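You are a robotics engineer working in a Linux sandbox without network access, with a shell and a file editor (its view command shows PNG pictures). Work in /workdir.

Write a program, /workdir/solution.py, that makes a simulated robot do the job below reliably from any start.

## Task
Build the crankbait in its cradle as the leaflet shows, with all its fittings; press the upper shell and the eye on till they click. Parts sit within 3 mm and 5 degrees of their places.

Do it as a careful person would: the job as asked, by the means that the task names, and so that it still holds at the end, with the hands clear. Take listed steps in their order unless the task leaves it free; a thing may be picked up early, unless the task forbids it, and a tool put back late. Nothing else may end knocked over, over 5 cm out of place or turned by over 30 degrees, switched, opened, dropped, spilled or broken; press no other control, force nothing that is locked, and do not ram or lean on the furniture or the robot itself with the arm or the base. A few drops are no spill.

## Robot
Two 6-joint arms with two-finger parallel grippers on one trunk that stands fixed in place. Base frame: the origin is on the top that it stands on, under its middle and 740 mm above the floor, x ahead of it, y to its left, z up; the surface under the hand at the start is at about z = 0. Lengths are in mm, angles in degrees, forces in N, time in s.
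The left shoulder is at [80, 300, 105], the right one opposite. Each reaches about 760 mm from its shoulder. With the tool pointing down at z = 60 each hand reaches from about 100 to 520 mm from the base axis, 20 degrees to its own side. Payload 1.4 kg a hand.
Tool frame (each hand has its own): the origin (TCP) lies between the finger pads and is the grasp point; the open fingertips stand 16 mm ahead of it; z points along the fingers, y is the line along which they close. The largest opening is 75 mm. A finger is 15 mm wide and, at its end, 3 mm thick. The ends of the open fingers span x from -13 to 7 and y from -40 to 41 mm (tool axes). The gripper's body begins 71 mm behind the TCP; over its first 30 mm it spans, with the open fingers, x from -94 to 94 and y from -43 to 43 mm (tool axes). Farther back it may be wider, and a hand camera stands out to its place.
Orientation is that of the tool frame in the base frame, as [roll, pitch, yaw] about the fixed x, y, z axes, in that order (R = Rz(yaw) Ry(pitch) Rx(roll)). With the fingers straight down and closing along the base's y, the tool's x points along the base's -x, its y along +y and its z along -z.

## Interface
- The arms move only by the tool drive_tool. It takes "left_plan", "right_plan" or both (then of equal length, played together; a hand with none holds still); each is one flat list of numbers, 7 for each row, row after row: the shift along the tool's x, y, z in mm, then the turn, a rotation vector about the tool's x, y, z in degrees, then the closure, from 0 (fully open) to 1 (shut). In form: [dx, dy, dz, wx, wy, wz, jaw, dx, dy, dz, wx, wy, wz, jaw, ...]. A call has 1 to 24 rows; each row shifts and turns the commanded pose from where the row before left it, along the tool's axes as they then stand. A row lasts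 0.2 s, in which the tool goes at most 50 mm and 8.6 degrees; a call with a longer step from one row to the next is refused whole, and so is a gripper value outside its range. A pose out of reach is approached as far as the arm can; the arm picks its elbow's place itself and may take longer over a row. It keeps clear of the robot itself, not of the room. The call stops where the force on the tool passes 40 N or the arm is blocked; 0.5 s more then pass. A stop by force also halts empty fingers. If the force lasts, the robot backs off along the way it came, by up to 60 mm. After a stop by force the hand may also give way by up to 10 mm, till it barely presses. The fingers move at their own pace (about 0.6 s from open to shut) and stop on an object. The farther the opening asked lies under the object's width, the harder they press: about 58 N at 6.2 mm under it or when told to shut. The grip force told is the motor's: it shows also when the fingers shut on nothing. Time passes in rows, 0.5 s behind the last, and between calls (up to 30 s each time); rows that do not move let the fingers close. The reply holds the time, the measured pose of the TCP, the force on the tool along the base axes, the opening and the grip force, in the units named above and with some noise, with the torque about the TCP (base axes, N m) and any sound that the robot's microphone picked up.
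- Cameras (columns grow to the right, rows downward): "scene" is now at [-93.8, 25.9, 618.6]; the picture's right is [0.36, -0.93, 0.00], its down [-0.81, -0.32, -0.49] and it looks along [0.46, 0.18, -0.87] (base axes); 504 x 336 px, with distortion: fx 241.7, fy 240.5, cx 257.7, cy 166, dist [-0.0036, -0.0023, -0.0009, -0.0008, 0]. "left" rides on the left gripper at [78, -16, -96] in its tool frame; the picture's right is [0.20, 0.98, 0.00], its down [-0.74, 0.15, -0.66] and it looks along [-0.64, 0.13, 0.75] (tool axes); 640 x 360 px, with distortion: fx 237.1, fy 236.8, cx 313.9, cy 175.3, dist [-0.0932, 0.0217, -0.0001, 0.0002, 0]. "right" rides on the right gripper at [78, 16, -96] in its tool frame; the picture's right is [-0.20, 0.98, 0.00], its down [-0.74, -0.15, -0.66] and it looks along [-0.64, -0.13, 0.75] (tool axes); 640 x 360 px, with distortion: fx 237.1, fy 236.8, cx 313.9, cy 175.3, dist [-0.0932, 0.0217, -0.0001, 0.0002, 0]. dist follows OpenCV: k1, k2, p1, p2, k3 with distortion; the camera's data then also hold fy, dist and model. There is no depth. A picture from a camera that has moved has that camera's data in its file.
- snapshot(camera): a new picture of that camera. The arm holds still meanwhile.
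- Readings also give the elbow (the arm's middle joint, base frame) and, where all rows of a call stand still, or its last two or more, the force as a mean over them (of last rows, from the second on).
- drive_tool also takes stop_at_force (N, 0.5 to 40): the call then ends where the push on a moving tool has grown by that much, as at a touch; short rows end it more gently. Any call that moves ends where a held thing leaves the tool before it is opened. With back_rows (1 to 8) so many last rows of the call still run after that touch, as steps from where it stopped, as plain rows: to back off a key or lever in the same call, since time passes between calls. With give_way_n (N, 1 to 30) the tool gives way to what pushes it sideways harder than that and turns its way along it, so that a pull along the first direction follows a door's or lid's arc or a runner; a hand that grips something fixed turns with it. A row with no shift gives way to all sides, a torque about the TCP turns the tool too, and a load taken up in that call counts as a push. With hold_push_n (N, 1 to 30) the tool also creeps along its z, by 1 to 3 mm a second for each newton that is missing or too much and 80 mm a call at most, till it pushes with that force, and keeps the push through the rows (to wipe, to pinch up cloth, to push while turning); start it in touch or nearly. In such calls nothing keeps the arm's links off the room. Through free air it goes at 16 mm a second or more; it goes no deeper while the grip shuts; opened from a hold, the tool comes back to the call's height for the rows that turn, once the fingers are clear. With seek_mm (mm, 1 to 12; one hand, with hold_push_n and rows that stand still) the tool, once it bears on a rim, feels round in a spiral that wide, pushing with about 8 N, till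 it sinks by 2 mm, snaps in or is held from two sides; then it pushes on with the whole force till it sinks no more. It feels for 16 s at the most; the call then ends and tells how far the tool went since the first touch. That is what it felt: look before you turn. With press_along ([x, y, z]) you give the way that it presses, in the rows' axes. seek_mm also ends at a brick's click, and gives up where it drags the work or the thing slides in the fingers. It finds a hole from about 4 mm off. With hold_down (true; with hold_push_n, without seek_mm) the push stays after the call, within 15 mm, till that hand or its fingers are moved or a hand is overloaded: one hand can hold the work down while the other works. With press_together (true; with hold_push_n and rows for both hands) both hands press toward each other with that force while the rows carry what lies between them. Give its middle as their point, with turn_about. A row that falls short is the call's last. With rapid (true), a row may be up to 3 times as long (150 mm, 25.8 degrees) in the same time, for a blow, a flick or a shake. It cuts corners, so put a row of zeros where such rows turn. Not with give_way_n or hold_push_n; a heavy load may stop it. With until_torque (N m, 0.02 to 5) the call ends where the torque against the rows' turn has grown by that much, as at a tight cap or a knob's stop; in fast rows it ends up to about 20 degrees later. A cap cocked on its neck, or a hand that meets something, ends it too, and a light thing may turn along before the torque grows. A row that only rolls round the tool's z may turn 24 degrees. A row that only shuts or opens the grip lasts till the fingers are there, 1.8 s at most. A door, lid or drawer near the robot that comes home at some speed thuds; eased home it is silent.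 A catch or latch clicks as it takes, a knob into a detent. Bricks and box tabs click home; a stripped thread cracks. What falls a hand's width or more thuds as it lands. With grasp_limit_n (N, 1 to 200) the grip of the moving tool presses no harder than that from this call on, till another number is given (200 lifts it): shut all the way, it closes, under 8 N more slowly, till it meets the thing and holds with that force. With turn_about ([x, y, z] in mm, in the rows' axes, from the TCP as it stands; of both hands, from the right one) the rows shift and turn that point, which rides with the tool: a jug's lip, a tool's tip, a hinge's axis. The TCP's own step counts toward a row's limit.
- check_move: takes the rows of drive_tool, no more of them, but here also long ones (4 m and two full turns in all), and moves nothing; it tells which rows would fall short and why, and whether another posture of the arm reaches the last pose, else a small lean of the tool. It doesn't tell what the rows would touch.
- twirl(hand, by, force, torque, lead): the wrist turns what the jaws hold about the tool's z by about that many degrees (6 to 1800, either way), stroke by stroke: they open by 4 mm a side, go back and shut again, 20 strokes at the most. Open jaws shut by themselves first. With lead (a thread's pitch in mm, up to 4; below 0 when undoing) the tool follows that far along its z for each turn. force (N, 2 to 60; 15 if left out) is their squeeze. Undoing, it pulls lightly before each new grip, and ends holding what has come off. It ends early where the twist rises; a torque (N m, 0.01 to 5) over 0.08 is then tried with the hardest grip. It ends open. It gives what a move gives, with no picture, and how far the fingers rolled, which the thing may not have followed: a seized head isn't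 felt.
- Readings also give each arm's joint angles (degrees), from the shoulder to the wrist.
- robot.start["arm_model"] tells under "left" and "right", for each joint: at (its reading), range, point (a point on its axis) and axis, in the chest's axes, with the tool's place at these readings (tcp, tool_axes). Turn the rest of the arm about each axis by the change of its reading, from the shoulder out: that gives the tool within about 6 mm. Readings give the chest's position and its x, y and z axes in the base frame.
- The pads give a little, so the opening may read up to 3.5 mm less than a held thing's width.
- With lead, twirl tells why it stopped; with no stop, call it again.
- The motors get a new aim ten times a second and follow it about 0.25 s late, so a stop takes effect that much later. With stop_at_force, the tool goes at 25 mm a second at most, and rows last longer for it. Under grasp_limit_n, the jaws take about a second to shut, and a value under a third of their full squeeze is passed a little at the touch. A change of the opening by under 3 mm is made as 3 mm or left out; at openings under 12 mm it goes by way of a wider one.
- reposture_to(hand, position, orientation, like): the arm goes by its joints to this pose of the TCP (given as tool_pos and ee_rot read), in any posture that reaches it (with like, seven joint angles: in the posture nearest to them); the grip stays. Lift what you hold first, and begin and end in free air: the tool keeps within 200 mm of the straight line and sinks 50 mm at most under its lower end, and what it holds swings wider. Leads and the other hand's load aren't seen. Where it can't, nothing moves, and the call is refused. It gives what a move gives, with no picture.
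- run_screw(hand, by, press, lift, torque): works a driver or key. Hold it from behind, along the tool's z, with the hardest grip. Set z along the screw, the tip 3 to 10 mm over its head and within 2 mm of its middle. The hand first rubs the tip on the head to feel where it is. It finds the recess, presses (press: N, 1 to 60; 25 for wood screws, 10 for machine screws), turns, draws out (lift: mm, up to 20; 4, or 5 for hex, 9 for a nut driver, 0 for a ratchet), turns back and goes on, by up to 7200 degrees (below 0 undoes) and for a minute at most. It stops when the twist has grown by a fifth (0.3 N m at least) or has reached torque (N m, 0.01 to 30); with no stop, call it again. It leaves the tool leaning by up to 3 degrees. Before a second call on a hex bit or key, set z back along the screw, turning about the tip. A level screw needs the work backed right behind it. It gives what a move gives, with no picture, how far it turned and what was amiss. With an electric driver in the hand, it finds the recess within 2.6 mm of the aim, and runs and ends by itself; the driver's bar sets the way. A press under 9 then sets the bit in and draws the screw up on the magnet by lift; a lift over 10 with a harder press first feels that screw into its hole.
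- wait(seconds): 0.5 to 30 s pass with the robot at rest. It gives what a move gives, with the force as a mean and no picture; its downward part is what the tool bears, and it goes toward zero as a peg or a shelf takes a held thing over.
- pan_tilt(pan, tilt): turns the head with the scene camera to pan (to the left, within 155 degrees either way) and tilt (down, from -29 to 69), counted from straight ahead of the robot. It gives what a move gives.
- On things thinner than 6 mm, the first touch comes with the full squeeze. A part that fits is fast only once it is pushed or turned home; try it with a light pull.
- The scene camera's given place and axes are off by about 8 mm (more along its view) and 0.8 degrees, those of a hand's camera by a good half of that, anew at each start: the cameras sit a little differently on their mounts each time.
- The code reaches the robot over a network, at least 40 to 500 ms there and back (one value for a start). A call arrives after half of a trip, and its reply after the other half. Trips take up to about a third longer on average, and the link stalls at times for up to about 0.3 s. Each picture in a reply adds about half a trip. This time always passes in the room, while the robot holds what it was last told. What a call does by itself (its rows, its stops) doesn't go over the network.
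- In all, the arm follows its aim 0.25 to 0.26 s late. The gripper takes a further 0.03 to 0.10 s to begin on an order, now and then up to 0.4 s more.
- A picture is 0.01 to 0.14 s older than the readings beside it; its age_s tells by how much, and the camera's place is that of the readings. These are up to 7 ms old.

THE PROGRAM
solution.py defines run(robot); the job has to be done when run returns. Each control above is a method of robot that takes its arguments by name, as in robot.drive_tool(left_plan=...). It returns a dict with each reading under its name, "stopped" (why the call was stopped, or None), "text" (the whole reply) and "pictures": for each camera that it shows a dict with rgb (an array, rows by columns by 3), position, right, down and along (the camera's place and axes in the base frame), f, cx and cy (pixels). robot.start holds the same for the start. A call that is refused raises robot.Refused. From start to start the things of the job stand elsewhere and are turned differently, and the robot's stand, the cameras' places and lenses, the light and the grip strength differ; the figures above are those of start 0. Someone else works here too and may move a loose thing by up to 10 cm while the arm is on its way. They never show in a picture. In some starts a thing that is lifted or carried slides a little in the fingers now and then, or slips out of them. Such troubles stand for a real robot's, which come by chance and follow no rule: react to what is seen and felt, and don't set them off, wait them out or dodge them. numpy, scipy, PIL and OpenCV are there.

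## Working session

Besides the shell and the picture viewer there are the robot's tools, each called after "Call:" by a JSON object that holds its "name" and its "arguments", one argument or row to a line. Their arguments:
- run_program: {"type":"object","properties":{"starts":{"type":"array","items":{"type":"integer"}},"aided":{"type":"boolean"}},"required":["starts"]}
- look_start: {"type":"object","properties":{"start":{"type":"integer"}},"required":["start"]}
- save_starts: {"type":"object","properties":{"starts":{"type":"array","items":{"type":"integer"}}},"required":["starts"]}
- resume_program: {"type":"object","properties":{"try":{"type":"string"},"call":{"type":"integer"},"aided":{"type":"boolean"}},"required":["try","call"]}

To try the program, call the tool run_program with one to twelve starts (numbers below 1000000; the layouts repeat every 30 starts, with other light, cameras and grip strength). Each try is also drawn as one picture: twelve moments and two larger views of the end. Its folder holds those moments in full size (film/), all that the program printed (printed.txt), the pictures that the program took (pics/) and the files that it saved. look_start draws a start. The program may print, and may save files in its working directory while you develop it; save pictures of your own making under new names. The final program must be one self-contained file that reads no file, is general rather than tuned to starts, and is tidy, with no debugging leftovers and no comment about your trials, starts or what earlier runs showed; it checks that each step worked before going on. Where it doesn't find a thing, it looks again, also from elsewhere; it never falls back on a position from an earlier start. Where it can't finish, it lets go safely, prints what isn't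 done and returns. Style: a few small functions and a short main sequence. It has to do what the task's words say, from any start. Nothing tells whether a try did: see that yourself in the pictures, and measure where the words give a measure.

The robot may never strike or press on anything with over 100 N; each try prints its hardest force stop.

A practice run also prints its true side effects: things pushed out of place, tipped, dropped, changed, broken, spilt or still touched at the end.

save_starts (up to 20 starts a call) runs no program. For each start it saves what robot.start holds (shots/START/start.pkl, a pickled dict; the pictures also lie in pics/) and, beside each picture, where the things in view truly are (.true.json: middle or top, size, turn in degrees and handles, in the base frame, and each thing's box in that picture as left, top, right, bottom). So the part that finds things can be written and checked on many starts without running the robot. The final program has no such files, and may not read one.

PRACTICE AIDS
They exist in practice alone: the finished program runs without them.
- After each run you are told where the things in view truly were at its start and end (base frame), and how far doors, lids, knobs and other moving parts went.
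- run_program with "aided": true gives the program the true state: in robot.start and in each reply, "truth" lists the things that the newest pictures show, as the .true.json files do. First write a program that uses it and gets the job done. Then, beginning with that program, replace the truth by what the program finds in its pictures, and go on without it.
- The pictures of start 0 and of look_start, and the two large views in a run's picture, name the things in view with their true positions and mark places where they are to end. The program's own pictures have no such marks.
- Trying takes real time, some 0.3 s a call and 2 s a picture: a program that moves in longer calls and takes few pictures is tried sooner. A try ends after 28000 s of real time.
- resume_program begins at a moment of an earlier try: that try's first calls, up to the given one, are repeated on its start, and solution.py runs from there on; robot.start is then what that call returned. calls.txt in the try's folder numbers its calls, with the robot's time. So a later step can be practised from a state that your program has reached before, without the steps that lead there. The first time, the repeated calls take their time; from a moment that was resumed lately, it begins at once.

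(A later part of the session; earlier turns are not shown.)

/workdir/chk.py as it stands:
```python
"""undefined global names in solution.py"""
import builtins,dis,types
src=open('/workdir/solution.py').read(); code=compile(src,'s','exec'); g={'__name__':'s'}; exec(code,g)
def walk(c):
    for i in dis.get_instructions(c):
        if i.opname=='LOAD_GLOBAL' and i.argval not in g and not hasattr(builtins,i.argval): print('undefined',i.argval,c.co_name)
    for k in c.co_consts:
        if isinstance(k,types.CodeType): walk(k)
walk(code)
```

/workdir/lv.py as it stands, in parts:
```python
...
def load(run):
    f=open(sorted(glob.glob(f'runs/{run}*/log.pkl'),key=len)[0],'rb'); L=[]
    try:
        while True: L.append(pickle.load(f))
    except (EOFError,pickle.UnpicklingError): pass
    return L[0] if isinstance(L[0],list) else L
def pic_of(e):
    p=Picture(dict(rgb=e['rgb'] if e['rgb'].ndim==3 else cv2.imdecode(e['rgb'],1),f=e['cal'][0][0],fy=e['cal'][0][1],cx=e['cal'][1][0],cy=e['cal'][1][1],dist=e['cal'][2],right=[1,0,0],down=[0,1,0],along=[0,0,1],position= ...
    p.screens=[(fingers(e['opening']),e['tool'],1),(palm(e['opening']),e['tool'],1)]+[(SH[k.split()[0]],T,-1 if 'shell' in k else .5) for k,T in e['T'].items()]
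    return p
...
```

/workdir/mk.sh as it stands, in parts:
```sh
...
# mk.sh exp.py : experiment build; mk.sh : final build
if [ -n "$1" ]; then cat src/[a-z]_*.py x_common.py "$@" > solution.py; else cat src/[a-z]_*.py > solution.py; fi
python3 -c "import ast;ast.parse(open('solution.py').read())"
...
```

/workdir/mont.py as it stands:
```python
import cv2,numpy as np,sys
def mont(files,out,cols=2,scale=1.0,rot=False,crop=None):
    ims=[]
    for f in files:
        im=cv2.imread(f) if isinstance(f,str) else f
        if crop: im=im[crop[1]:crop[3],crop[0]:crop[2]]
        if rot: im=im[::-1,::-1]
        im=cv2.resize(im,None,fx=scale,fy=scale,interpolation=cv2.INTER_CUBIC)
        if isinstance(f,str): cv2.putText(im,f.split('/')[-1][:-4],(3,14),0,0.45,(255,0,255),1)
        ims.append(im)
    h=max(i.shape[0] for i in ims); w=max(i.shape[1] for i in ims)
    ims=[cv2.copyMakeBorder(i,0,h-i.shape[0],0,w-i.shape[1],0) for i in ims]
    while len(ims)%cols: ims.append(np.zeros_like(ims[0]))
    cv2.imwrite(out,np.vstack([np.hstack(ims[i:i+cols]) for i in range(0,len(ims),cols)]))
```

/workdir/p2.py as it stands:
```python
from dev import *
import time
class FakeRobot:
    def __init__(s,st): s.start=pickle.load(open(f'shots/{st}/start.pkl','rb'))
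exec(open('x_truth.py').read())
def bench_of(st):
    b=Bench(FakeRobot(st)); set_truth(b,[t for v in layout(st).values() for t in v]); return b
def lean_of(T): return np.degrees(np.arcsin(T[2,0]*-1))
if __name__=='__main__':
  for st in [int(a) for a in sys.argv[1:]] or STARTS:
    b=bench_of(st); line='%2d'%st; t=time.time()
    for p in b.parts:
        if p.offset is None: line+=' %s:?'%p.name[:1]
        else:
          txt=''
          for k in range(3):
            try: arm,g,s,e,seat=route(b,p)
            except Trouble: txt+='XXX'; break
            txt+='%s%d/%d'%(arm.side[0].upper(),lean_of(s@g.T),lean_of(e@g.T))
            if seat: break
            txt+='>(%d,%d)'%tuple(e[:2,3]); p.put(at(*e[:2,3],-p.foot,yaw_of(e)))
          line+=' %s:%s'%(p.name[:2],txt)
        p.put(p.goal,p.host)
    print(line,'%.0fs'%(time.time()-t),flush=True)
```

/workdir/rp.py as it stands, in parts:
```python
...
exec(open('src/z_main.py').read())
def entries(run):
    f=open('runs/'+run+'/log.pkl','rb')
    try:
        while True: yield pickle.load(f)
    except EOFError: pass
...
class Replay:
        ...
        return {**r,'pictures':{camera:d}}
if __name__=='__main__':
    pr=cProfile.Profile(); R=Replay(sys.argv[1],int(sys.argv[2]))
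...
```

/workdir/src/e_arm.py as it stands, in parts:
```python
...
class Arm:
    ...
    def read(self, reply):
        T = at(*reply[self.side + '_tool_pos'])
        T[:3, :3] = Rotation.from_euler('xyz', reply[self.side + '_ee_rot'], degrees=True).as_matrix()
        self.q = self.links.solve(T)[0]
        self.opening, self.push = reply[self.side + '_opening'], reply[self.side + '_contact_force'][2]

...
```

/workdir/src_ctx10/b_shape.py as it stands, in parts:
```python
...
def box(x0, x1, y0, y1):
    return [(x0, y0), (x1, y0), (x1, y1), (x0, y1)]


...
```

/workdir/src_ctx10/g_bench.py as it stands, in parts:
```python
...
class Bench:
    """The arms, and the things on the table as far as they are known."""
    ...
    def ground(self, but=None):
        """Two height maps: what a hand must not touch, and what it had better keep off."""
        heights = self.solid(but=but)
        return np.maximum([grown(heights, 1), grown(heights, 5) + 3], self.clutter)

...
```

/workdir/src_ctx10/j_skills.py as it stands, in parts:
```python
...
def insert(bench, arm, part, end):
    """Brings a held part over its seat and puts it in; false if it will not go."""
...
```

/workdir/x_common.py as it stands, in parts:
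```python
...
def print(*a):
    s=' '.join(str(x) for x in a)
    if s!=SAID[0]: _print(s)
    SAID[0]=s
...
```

View /workdir/v/a.png

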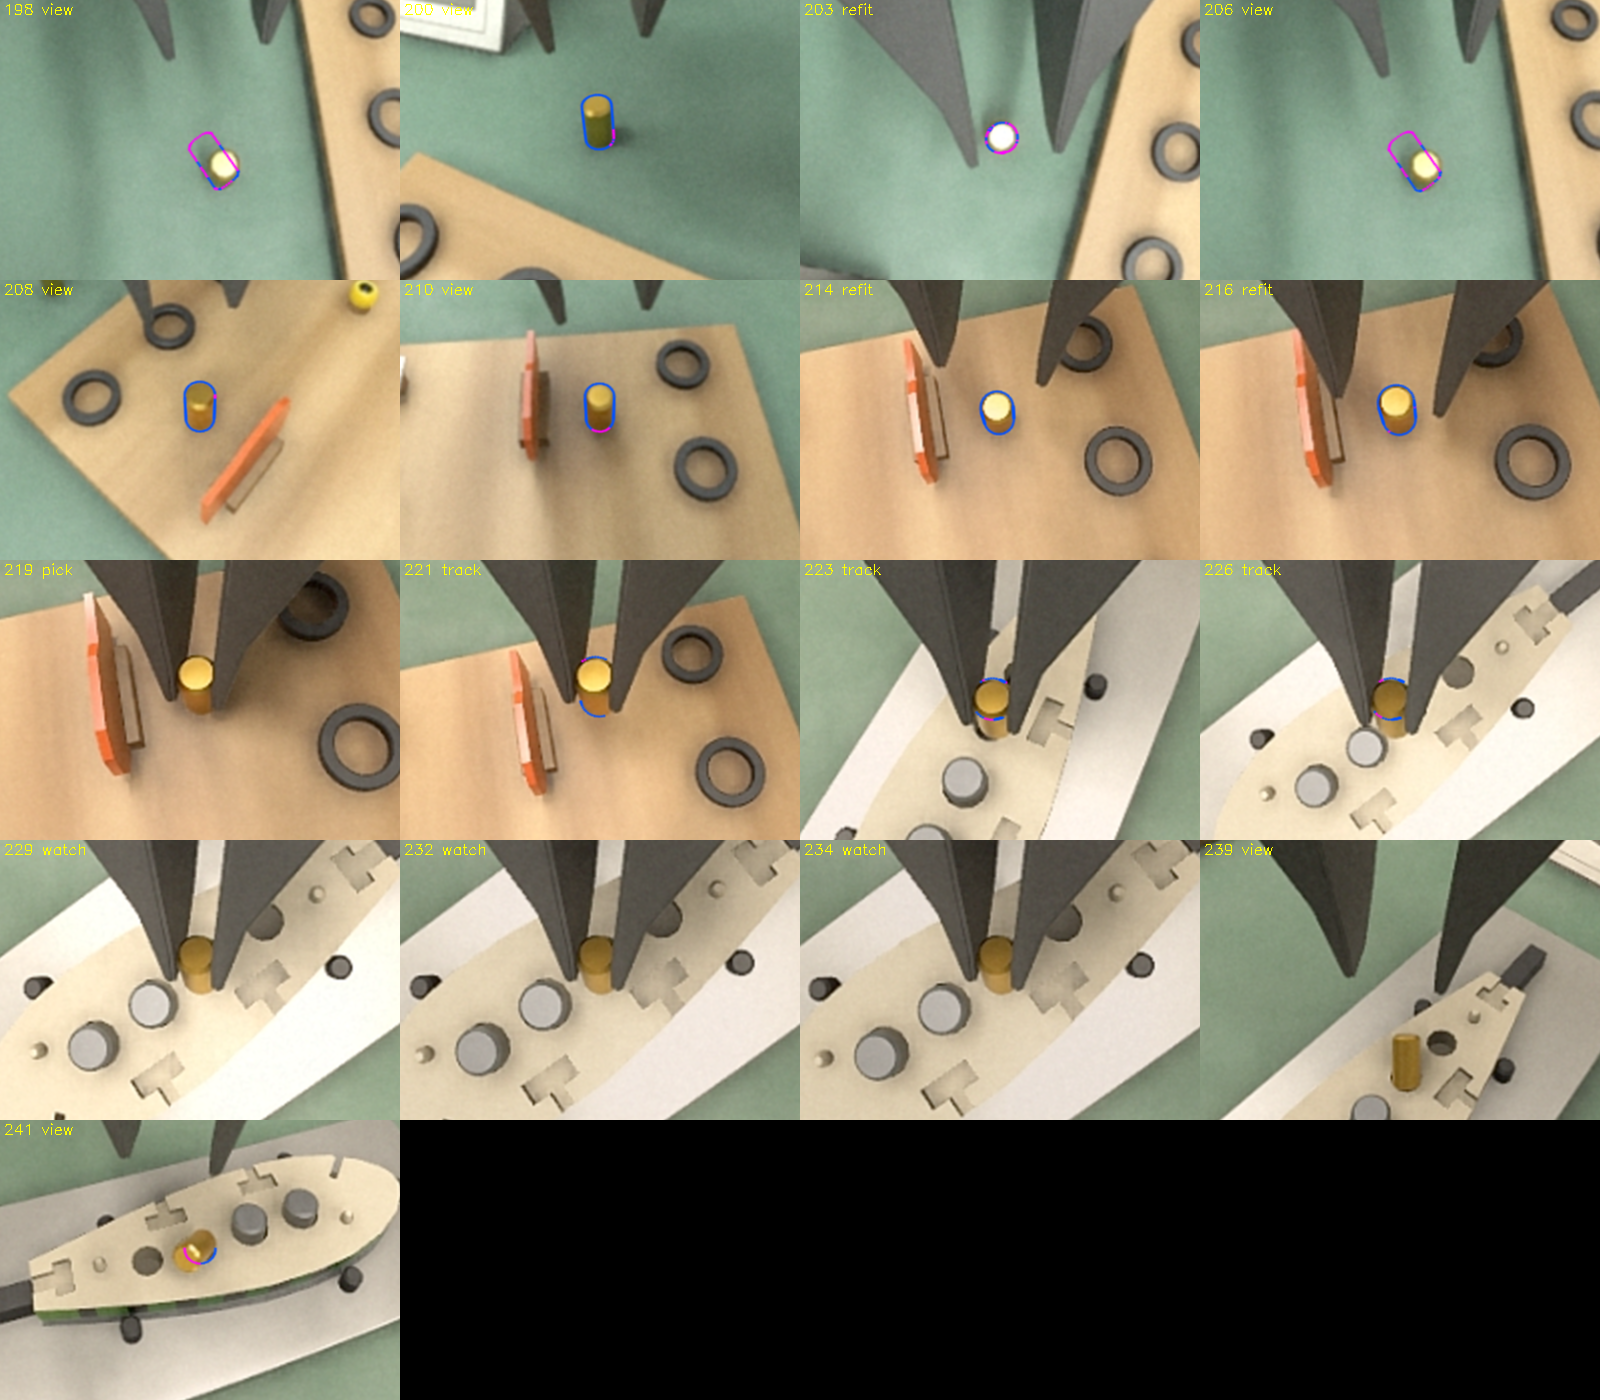

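```bash
cd /workdir && grep -n "hanger 1\|upper" /tmp/o.txt | cut -c1-160 | sed -n '1,8p;26,36p' | grep -v survey; cat > rq.py <<'EOF'
"""rq.py: replays with the source of context 10's start up to a call, and keeps the bench"""
import sys,glob,os,pickle,json,time
import numpy as np
from mont import mont
SRC=os.environ.get('SRC','src')
for f in sorted(glob.glob(SRC+'/[a-z]_*.py')): exec(compile(open(f).read(),f,'exec'))
np.set_printoptions(precision=1,suppress=True,linewidth=200)
src=open('rp.py').read(); exec(src[src.index('def entries'):src.index("if __name__")])
def replay(run,n):
    R=Replay(run,n); R.hw=1e9; box=[]; init=Bench.__init__
    Bench.__init__=lambda s,r: (init(s,r),box.append(s))[0]
    try: globals()['run'](R)
    except End as e: print(e)
    Bench.__init__=init; return box[0]
def maps(b,f='v/a.png'):
    g=b.ground(); im=np.hstack([cv2.applyColorMap(np.uint8(np.clip(np.sqrt(np.maximum(h[150:,::-1][::-1],0))*20,0,255)),cv2.COLORMAP_JET)[::1,::1] for h in g]); cv2.imwrite(f,np.vstack(np.hsplit(im,2)))
EOF
python3 - <<'EOF'
import os,sys; os.chdir('/workdir'); sys.path.insert(0,'.')
from lv import *
L=[e for e in load('022_start71') if e['kind']=='look' and 572<e['n']<580]
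mont([cv2.cvtColor(pic_of(e).rgb,cv2.COLOR_RGB2BGR) for e in L[:4]],'v/a.png',2)
EOF
sort -n /tmp/p2_new_*.txt | cut -c1-220 | head -30
```

```text
170:#404 hanger 1 refit<pick<fetch r tip [274.7 -35.9  61.1] o24.4 F-0.7 cbl fit [294.1 -34.7  22.3] y-98.1 t0.0 s1.00 n166 true [288, -37, 23] y-99 t0
171:#406 hanger 1 refit<pick<fetch r tip [277.4 -32.5  40.3] o24.4 F-1.2 bl fit [294.1 -34.9  22.3] y-97.9 t0.0 s0.99 n166 true [288, -37, 23] y-99 t0
172:#413 hanger 1 view<examine<find r tip [301.8 -44.8  80.6] o11.8 F-1.4 cbl fit [301.7 -36.3  21.1] y-115.3 t1.1 s0.63 n166 true [296, -35, 23] y-116 t0
173:#415 hanger 1 view<examine<find r tip [297.9 -32.9  78.3] o11.8 F-0.3 cbl fit [435.6 166.   -0.9] y173.3 t0.2 s0.26 n35 true [296, -35, 23] y-116 t0
195:#463 hanger 1 watch<line_up<hook_in r tip [300.4 116.   28.7] o11.1 F0.4 l 
196:#465 hanger 1 watch<line_up<hook_in r tip [300.6 116.5  31.9] o11.1 F-0.8 cl 
197:#467 hanger 1 watch<line_up<hook_in r tip [299.5 117.4  32.2] o11.1 F1.3 cl 
198:#469 hanger 1 watch<line_up<hook_in r tip [299.9 116.5  31.6] o11.1 F-1.5 cl 
199:#471 hanger 1 watch<hook_in<g r tip [300.5 118.9  20.6] o11.1 F2.5 cl 
201:#476 hanger 1 view<seated<g r tip [242.8  55.6  54.9] o22.9 F-0.1 cl 
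202:#479 hanger 1 view<seated<g l tip [301.5 131.4  91.1] o21.5 F0.2 cbl fit [299.6 135.6  23.3] y2.3 t10.2 s0.60 n332 true [306, 123, 22] y0 t0
203:#481 hanger 1 view<seated<g l tip [341.3  49.4  70.3] o21.5 F-0.2 cbl fit [300.5 136.   21.1] y-0.1 t0.2 s0.82 n498 true [306, 123, 22] y0 t0
248:#575 upper shell view<examine<find l tip [475.3 494.6 100.8] o55.1 F-2.3  fit [496.4 494.5   9.5] y107.5 t16.0 s0.87 n363 true [508, 490, 17] y107 t16
249:#577 upper shell view<examine<find l tip [495.  483.8  76.7] o55.1 F0.0  fit [496.8 493.9   9.9] y106.9 t15.7 s0.96 n295 true [508, 490, 17] y107 t16
250:#579 upper shell view<examine<find l tip [478.2 476.7  88. ] o55.1 F0.6  fit [496.6 495.4  11.3] y107.4 t15.5 s0.94 n341 true [508, 490, 17] y107 t16
 0 lo:L-9/-9 we:R-34/-34 we:R40/-41>(160,-30)L-14/-14 ra:L-14/-14 ra:R-19/-19 ha:L0/0 ha:L10/10 li:R29/30 fi:L29/30 up:L0/0 ey:R-29/-29 30s
 1 lo:L10/10 we:R45/-44 we:R-14/-14 ra:R-14/-14 ra:R-14/-14 ha:R0/0 ha:R10/10 li:R0/0 fi:R10/10 up:L-9/-9>(190,0)R-9/-9 ey:R-9/-9 73s
 2 lo:L0/0 we:L-24/-24 we:L-24/-24 ra:L-14/-14 ra:R-24/-24 ha:L0/0 ha:L10/10 li:L10/10 fi:R19/20 up:L20/20 ey:L-29/-29 10s
 3 lo:L0/0 we:R-14/-14 we:R-14/-14 ra:R-4/-4 ra:R-4/-4 ha:R0/0 ha:R10/10 li:R0/0 fi:R10/10 up:L-9/-9>(160,0)R0/0 ey:R-9/-9 45s
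 4 lo:L-9/-9>(190,0)L-9/-9 we:R-34/-34 we:R-44/-44 ra:R-44/-44 ra:L-9/-9 ha:L-19/-19 ha:L-29/-29 li:L10/10 fi:L30/30 up:L10/10>(190,0)L-9/-9 ey:L-29/-29 83s
 5 lo:L-9/-9 we:L-14/-14 we:L-14/-14 ra:L-14/-14 ra:R-14/-14>(190,0)L-14/-14 ha:R-9/-9>(190,0)L0/0 ha:R-9/-9>(190,0)L10/10 li:L20/20 fi:L29/30 up:L-9/-9 ey:R-19/-19 81s
 6 lo:R0/0 we:R-14/-14 we:R-4/-4 ra:R-9/-9 r:? ha:R0/0 ha:R-19/-19 li:R-9/-9 fi:R0/0 up:L-9/-9>(190,0)R-9/-9 ey:R-9/-9 37s
 7 lo:L-9/-9 we:R-24/-24 we:R-34/-34 ra:L-24/-24 r:? ha:R29/30 ha:R29/30 li:L-19/-19 fi:L29/30 up:L-9/-9 ey:R-19/-19 31s
 8 lo:L-9/-9 we:L-14/-14 we:R-14/-14>(190,0)L-9/-9 ra:L25/25 ra:R-35/55 ha:L0/0 ha:L10/10 li:L10/10 fi:R-9/-9>(190,0)L-9/-9 up:L-9/-9 ey:L-29/-29 61s
 9 lo:L-9/-9 we:R-14/-14 we:R-14/-14 ra:R-14/-14 ra:R-14/-14 ha:R10/10 ha:R10/10 li:R-9/-9 fi:R-19/-19 up:L-9/-9 ey:R-9/-9 12s
10 lo:L-9/-9>(130,90)L-9/-9 we:L-4/-4 we:L-14/-14 ra:L-29/-29 ra:L-4/-4 ha:L10/10 ha:L10/10 li:L0/0 fi:R-29/-29 up:L-9/-9 ey:L-9/-9 26s
11 lo:L-9/-9 we:L-9/-9 we:L40/-49 ra:L-14/-14 ra:R-39/-39 ha:L-9/-9 ha:R39/40 li:L10/10 fi:L20/20 up:L20/20 ey:R-19/-19 86s
12 lo:L-9/-9>(160,0)R-19/-19 we:R-35/55 we:L-19/-19 ra:R-19/-19 r:? ha:L-19/-19 ha:R30/30 li:R10/10 fi:L20/20 up:L20/20>(160,-30)L-9/-9 ey:R-9/-9 107s
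13 lo:L-9/-9>(160,60)L-9/-9 we:R-34/-34 we:R-29/-29 ra:R-29/-29 ra:R40/-49 ha:L0/0 ha:L10/10 li:L-29/-29 fi:L20/20 up:L-9/-9 ey:L-29/-29 59s
14 lo:L-9/-9 we:R30/-43>(130,90)L-14/-14 we:R-24/-24 ra:L45/-44 r:? ha:L0/0 ha:L10/10 li:L0/0 fi:L20/20 up:L-9/-9 ey:L-19/-19 45s
16 lo:L-19/-19 we:R-39/-39 we:R-29/-29 ra:L-14/-14 ra:R-9/-9 ha:L0/0 ha:R10/10 li:R0/0>(190,0)L-9/-9 fi:R20/20 up:L0/0 ey:L-29/-29 18s
17 lo:R0/0 we:R-14/-14 we:R-14/-14 ra:R-4/-4 r:? ha:R0/0 ha:R10/10 li:R0/0 fi:R10/10 up:L-9/-9 ey:R-9/-9 9s
```

View /workdir/v/a.png

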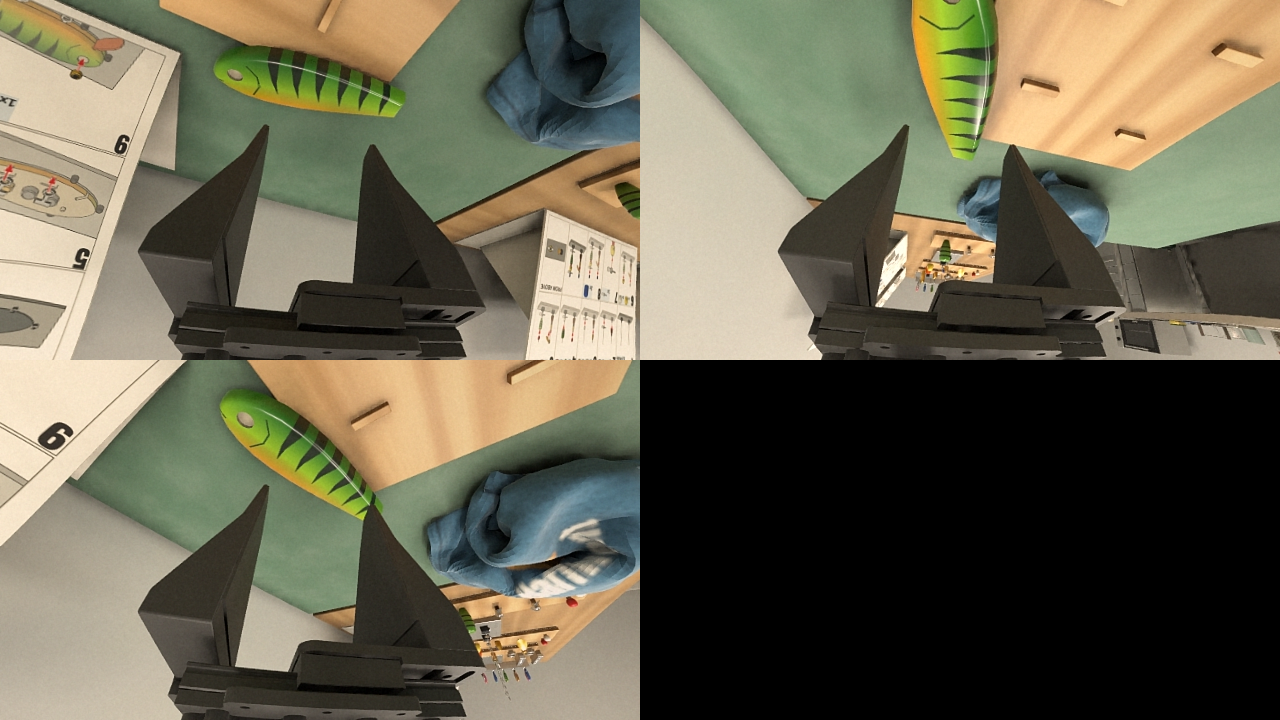

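```bash
cd /workdir && wc -l src/*.py && cat mk.sh && cat ed.py && ps aux | grep p2.py | head; for f in /tmp/p2_new_*.txt; do echo $f; grep -c XXX $f; tail -n 3 $f | cut -c1-200; done
```

```text
   81 src/a_geo.py
  100 src/b_shape.py
  134 src/c_models.py
  214 src/d_fit.py
  268 src/e_arm.py
  154 src/f_parts.py
  107 src/g_bench.py
  166 src/h_plan.py
  304 src/i_find.py
  225 src/j_skills.py
   94 src/z_main.py
 1847 total
#!/bin/bash
# mk.sh exp.py : experiment build; mk.sh : final build
if [ -n "$1" ]; then cat src/[a-z]_*.py x_common.py "$@" > solution.py; else cat src/[a-z]_*.py > solution.py; fi
python3 -c "import ast;ast.parse(open('solution.py').read())"
python3 chk.py
def sub(f,a,b):
    s=open('/workdir/src/'+f).read(); assert s.count(a)==1,(f,a,s.count(a)); open('/workdir/src/'+f,'w').write(s.replace(a,b))
def swap(f,start,end,new):
    """replaces from the line beginning with start up to (not including) end; end None = end of file"""
    s=open('/workdir/src/'+f).read(); assert s.count(start)==1,(f,start,s.count(start)); i=s.index(start); j=len(s) if end is None else s.index(end,i+1)
    open('/workdir/src/'+f,'w').write(s[:i]+new+s[j:])
agent    22898  0.0  0.0   4320  2636 ?        S    19:53   0:00 grep p2.py
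/tmp/p2_new_0.txt
0
 9 lo:L-9/-9 we:R-14/-14 we:R-14/-14 ra:R-14/-14 ra:R-14/-14 ha:R10/10 ha:R10/10 li:R-9/-9 fi:R-19/-19 up:L-9/-9 ey:R-9/-9 12s
12 lo:L-9/-9>(160,0)R-19/-19 we:R-35/55 we:L-19/-19 ra:R-19/-19 r:? ha:L-19/-19 ha:R30/30 li:R10/10 fi:L20/20 up:L20/20>(160,-30)L-9/-9 ey:R-9/-9 107s
15 lo:L0/0 we:R-34/-34 we:L-29/-29 ra:L-34/-34 ra:L-34/-34 ha:L0/0 ha:R-9/-9>(190,0)L-19/-19 li:L10/10 fi:R-9/-9>(190,0)L0/0 up:L-9/-9>(190,30)L0/0 ey:L-29/-29 70s
/tmp/p2_new_1.txt
0
10 lo:L-9/-9>(130,90)L-9/-9 we:L-4/-4 we:L-14/-14 ra:L-29/-29 ra:L-4/-4 ha:L10/10 ha:L10/10 li:L0/0 fi:R-29/-29 up:L-9/-9 ey:L-9/-9 26s
13 lo:L-9/-9>(160,60)L-9/-9 we:R-34/-34 we:R-29/-29 ra:R-29/-29 ra:R40/-49 ha:L0/0 ha:L10/10 li:L-29/-29 fi:L20/20 up:L-9/-9 ey:L-29/-29 59s
16 lo:L-19/-19 we:R-39/-39 we:R-29/-29 ra:L-14/-14 ra:R-9/-9 ha:L0/0 ha:R10/10 li:R0/0>(190,0)L-9/-9 fi:R20/20 up:L0/0 ey:L-29/-29 18s
/tmp/p2_new_2.txt
0
14 lo:L-9/-9 we:R30/-43>(130,90)L-14/-14 we:R-24/-24 ra:L45/-44 r:? ha:L0/0 ha:L10/10 li:L0/0 fi:L20/20 up:L-9/-9 ey:L-19/-19 45s
17 lo:R0/0 we:R-14/-14 we:R-14/-14 ra:R-4/-4 r:? ha:R0/0 ha:R10/10 li:R0/0 fi:R10/10 up:L-9/-9 ey:R-9/-9 9s
23 lo:L-9/-9 we:R-14/-14 we:R-9/-9 ra:L-14/-14 ra:R-9/-9 ha:R20/20 ha:R20/20 li:R0/0 fi:L20/20 up:L-9/-9 ey:R-9/-9 9s
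```

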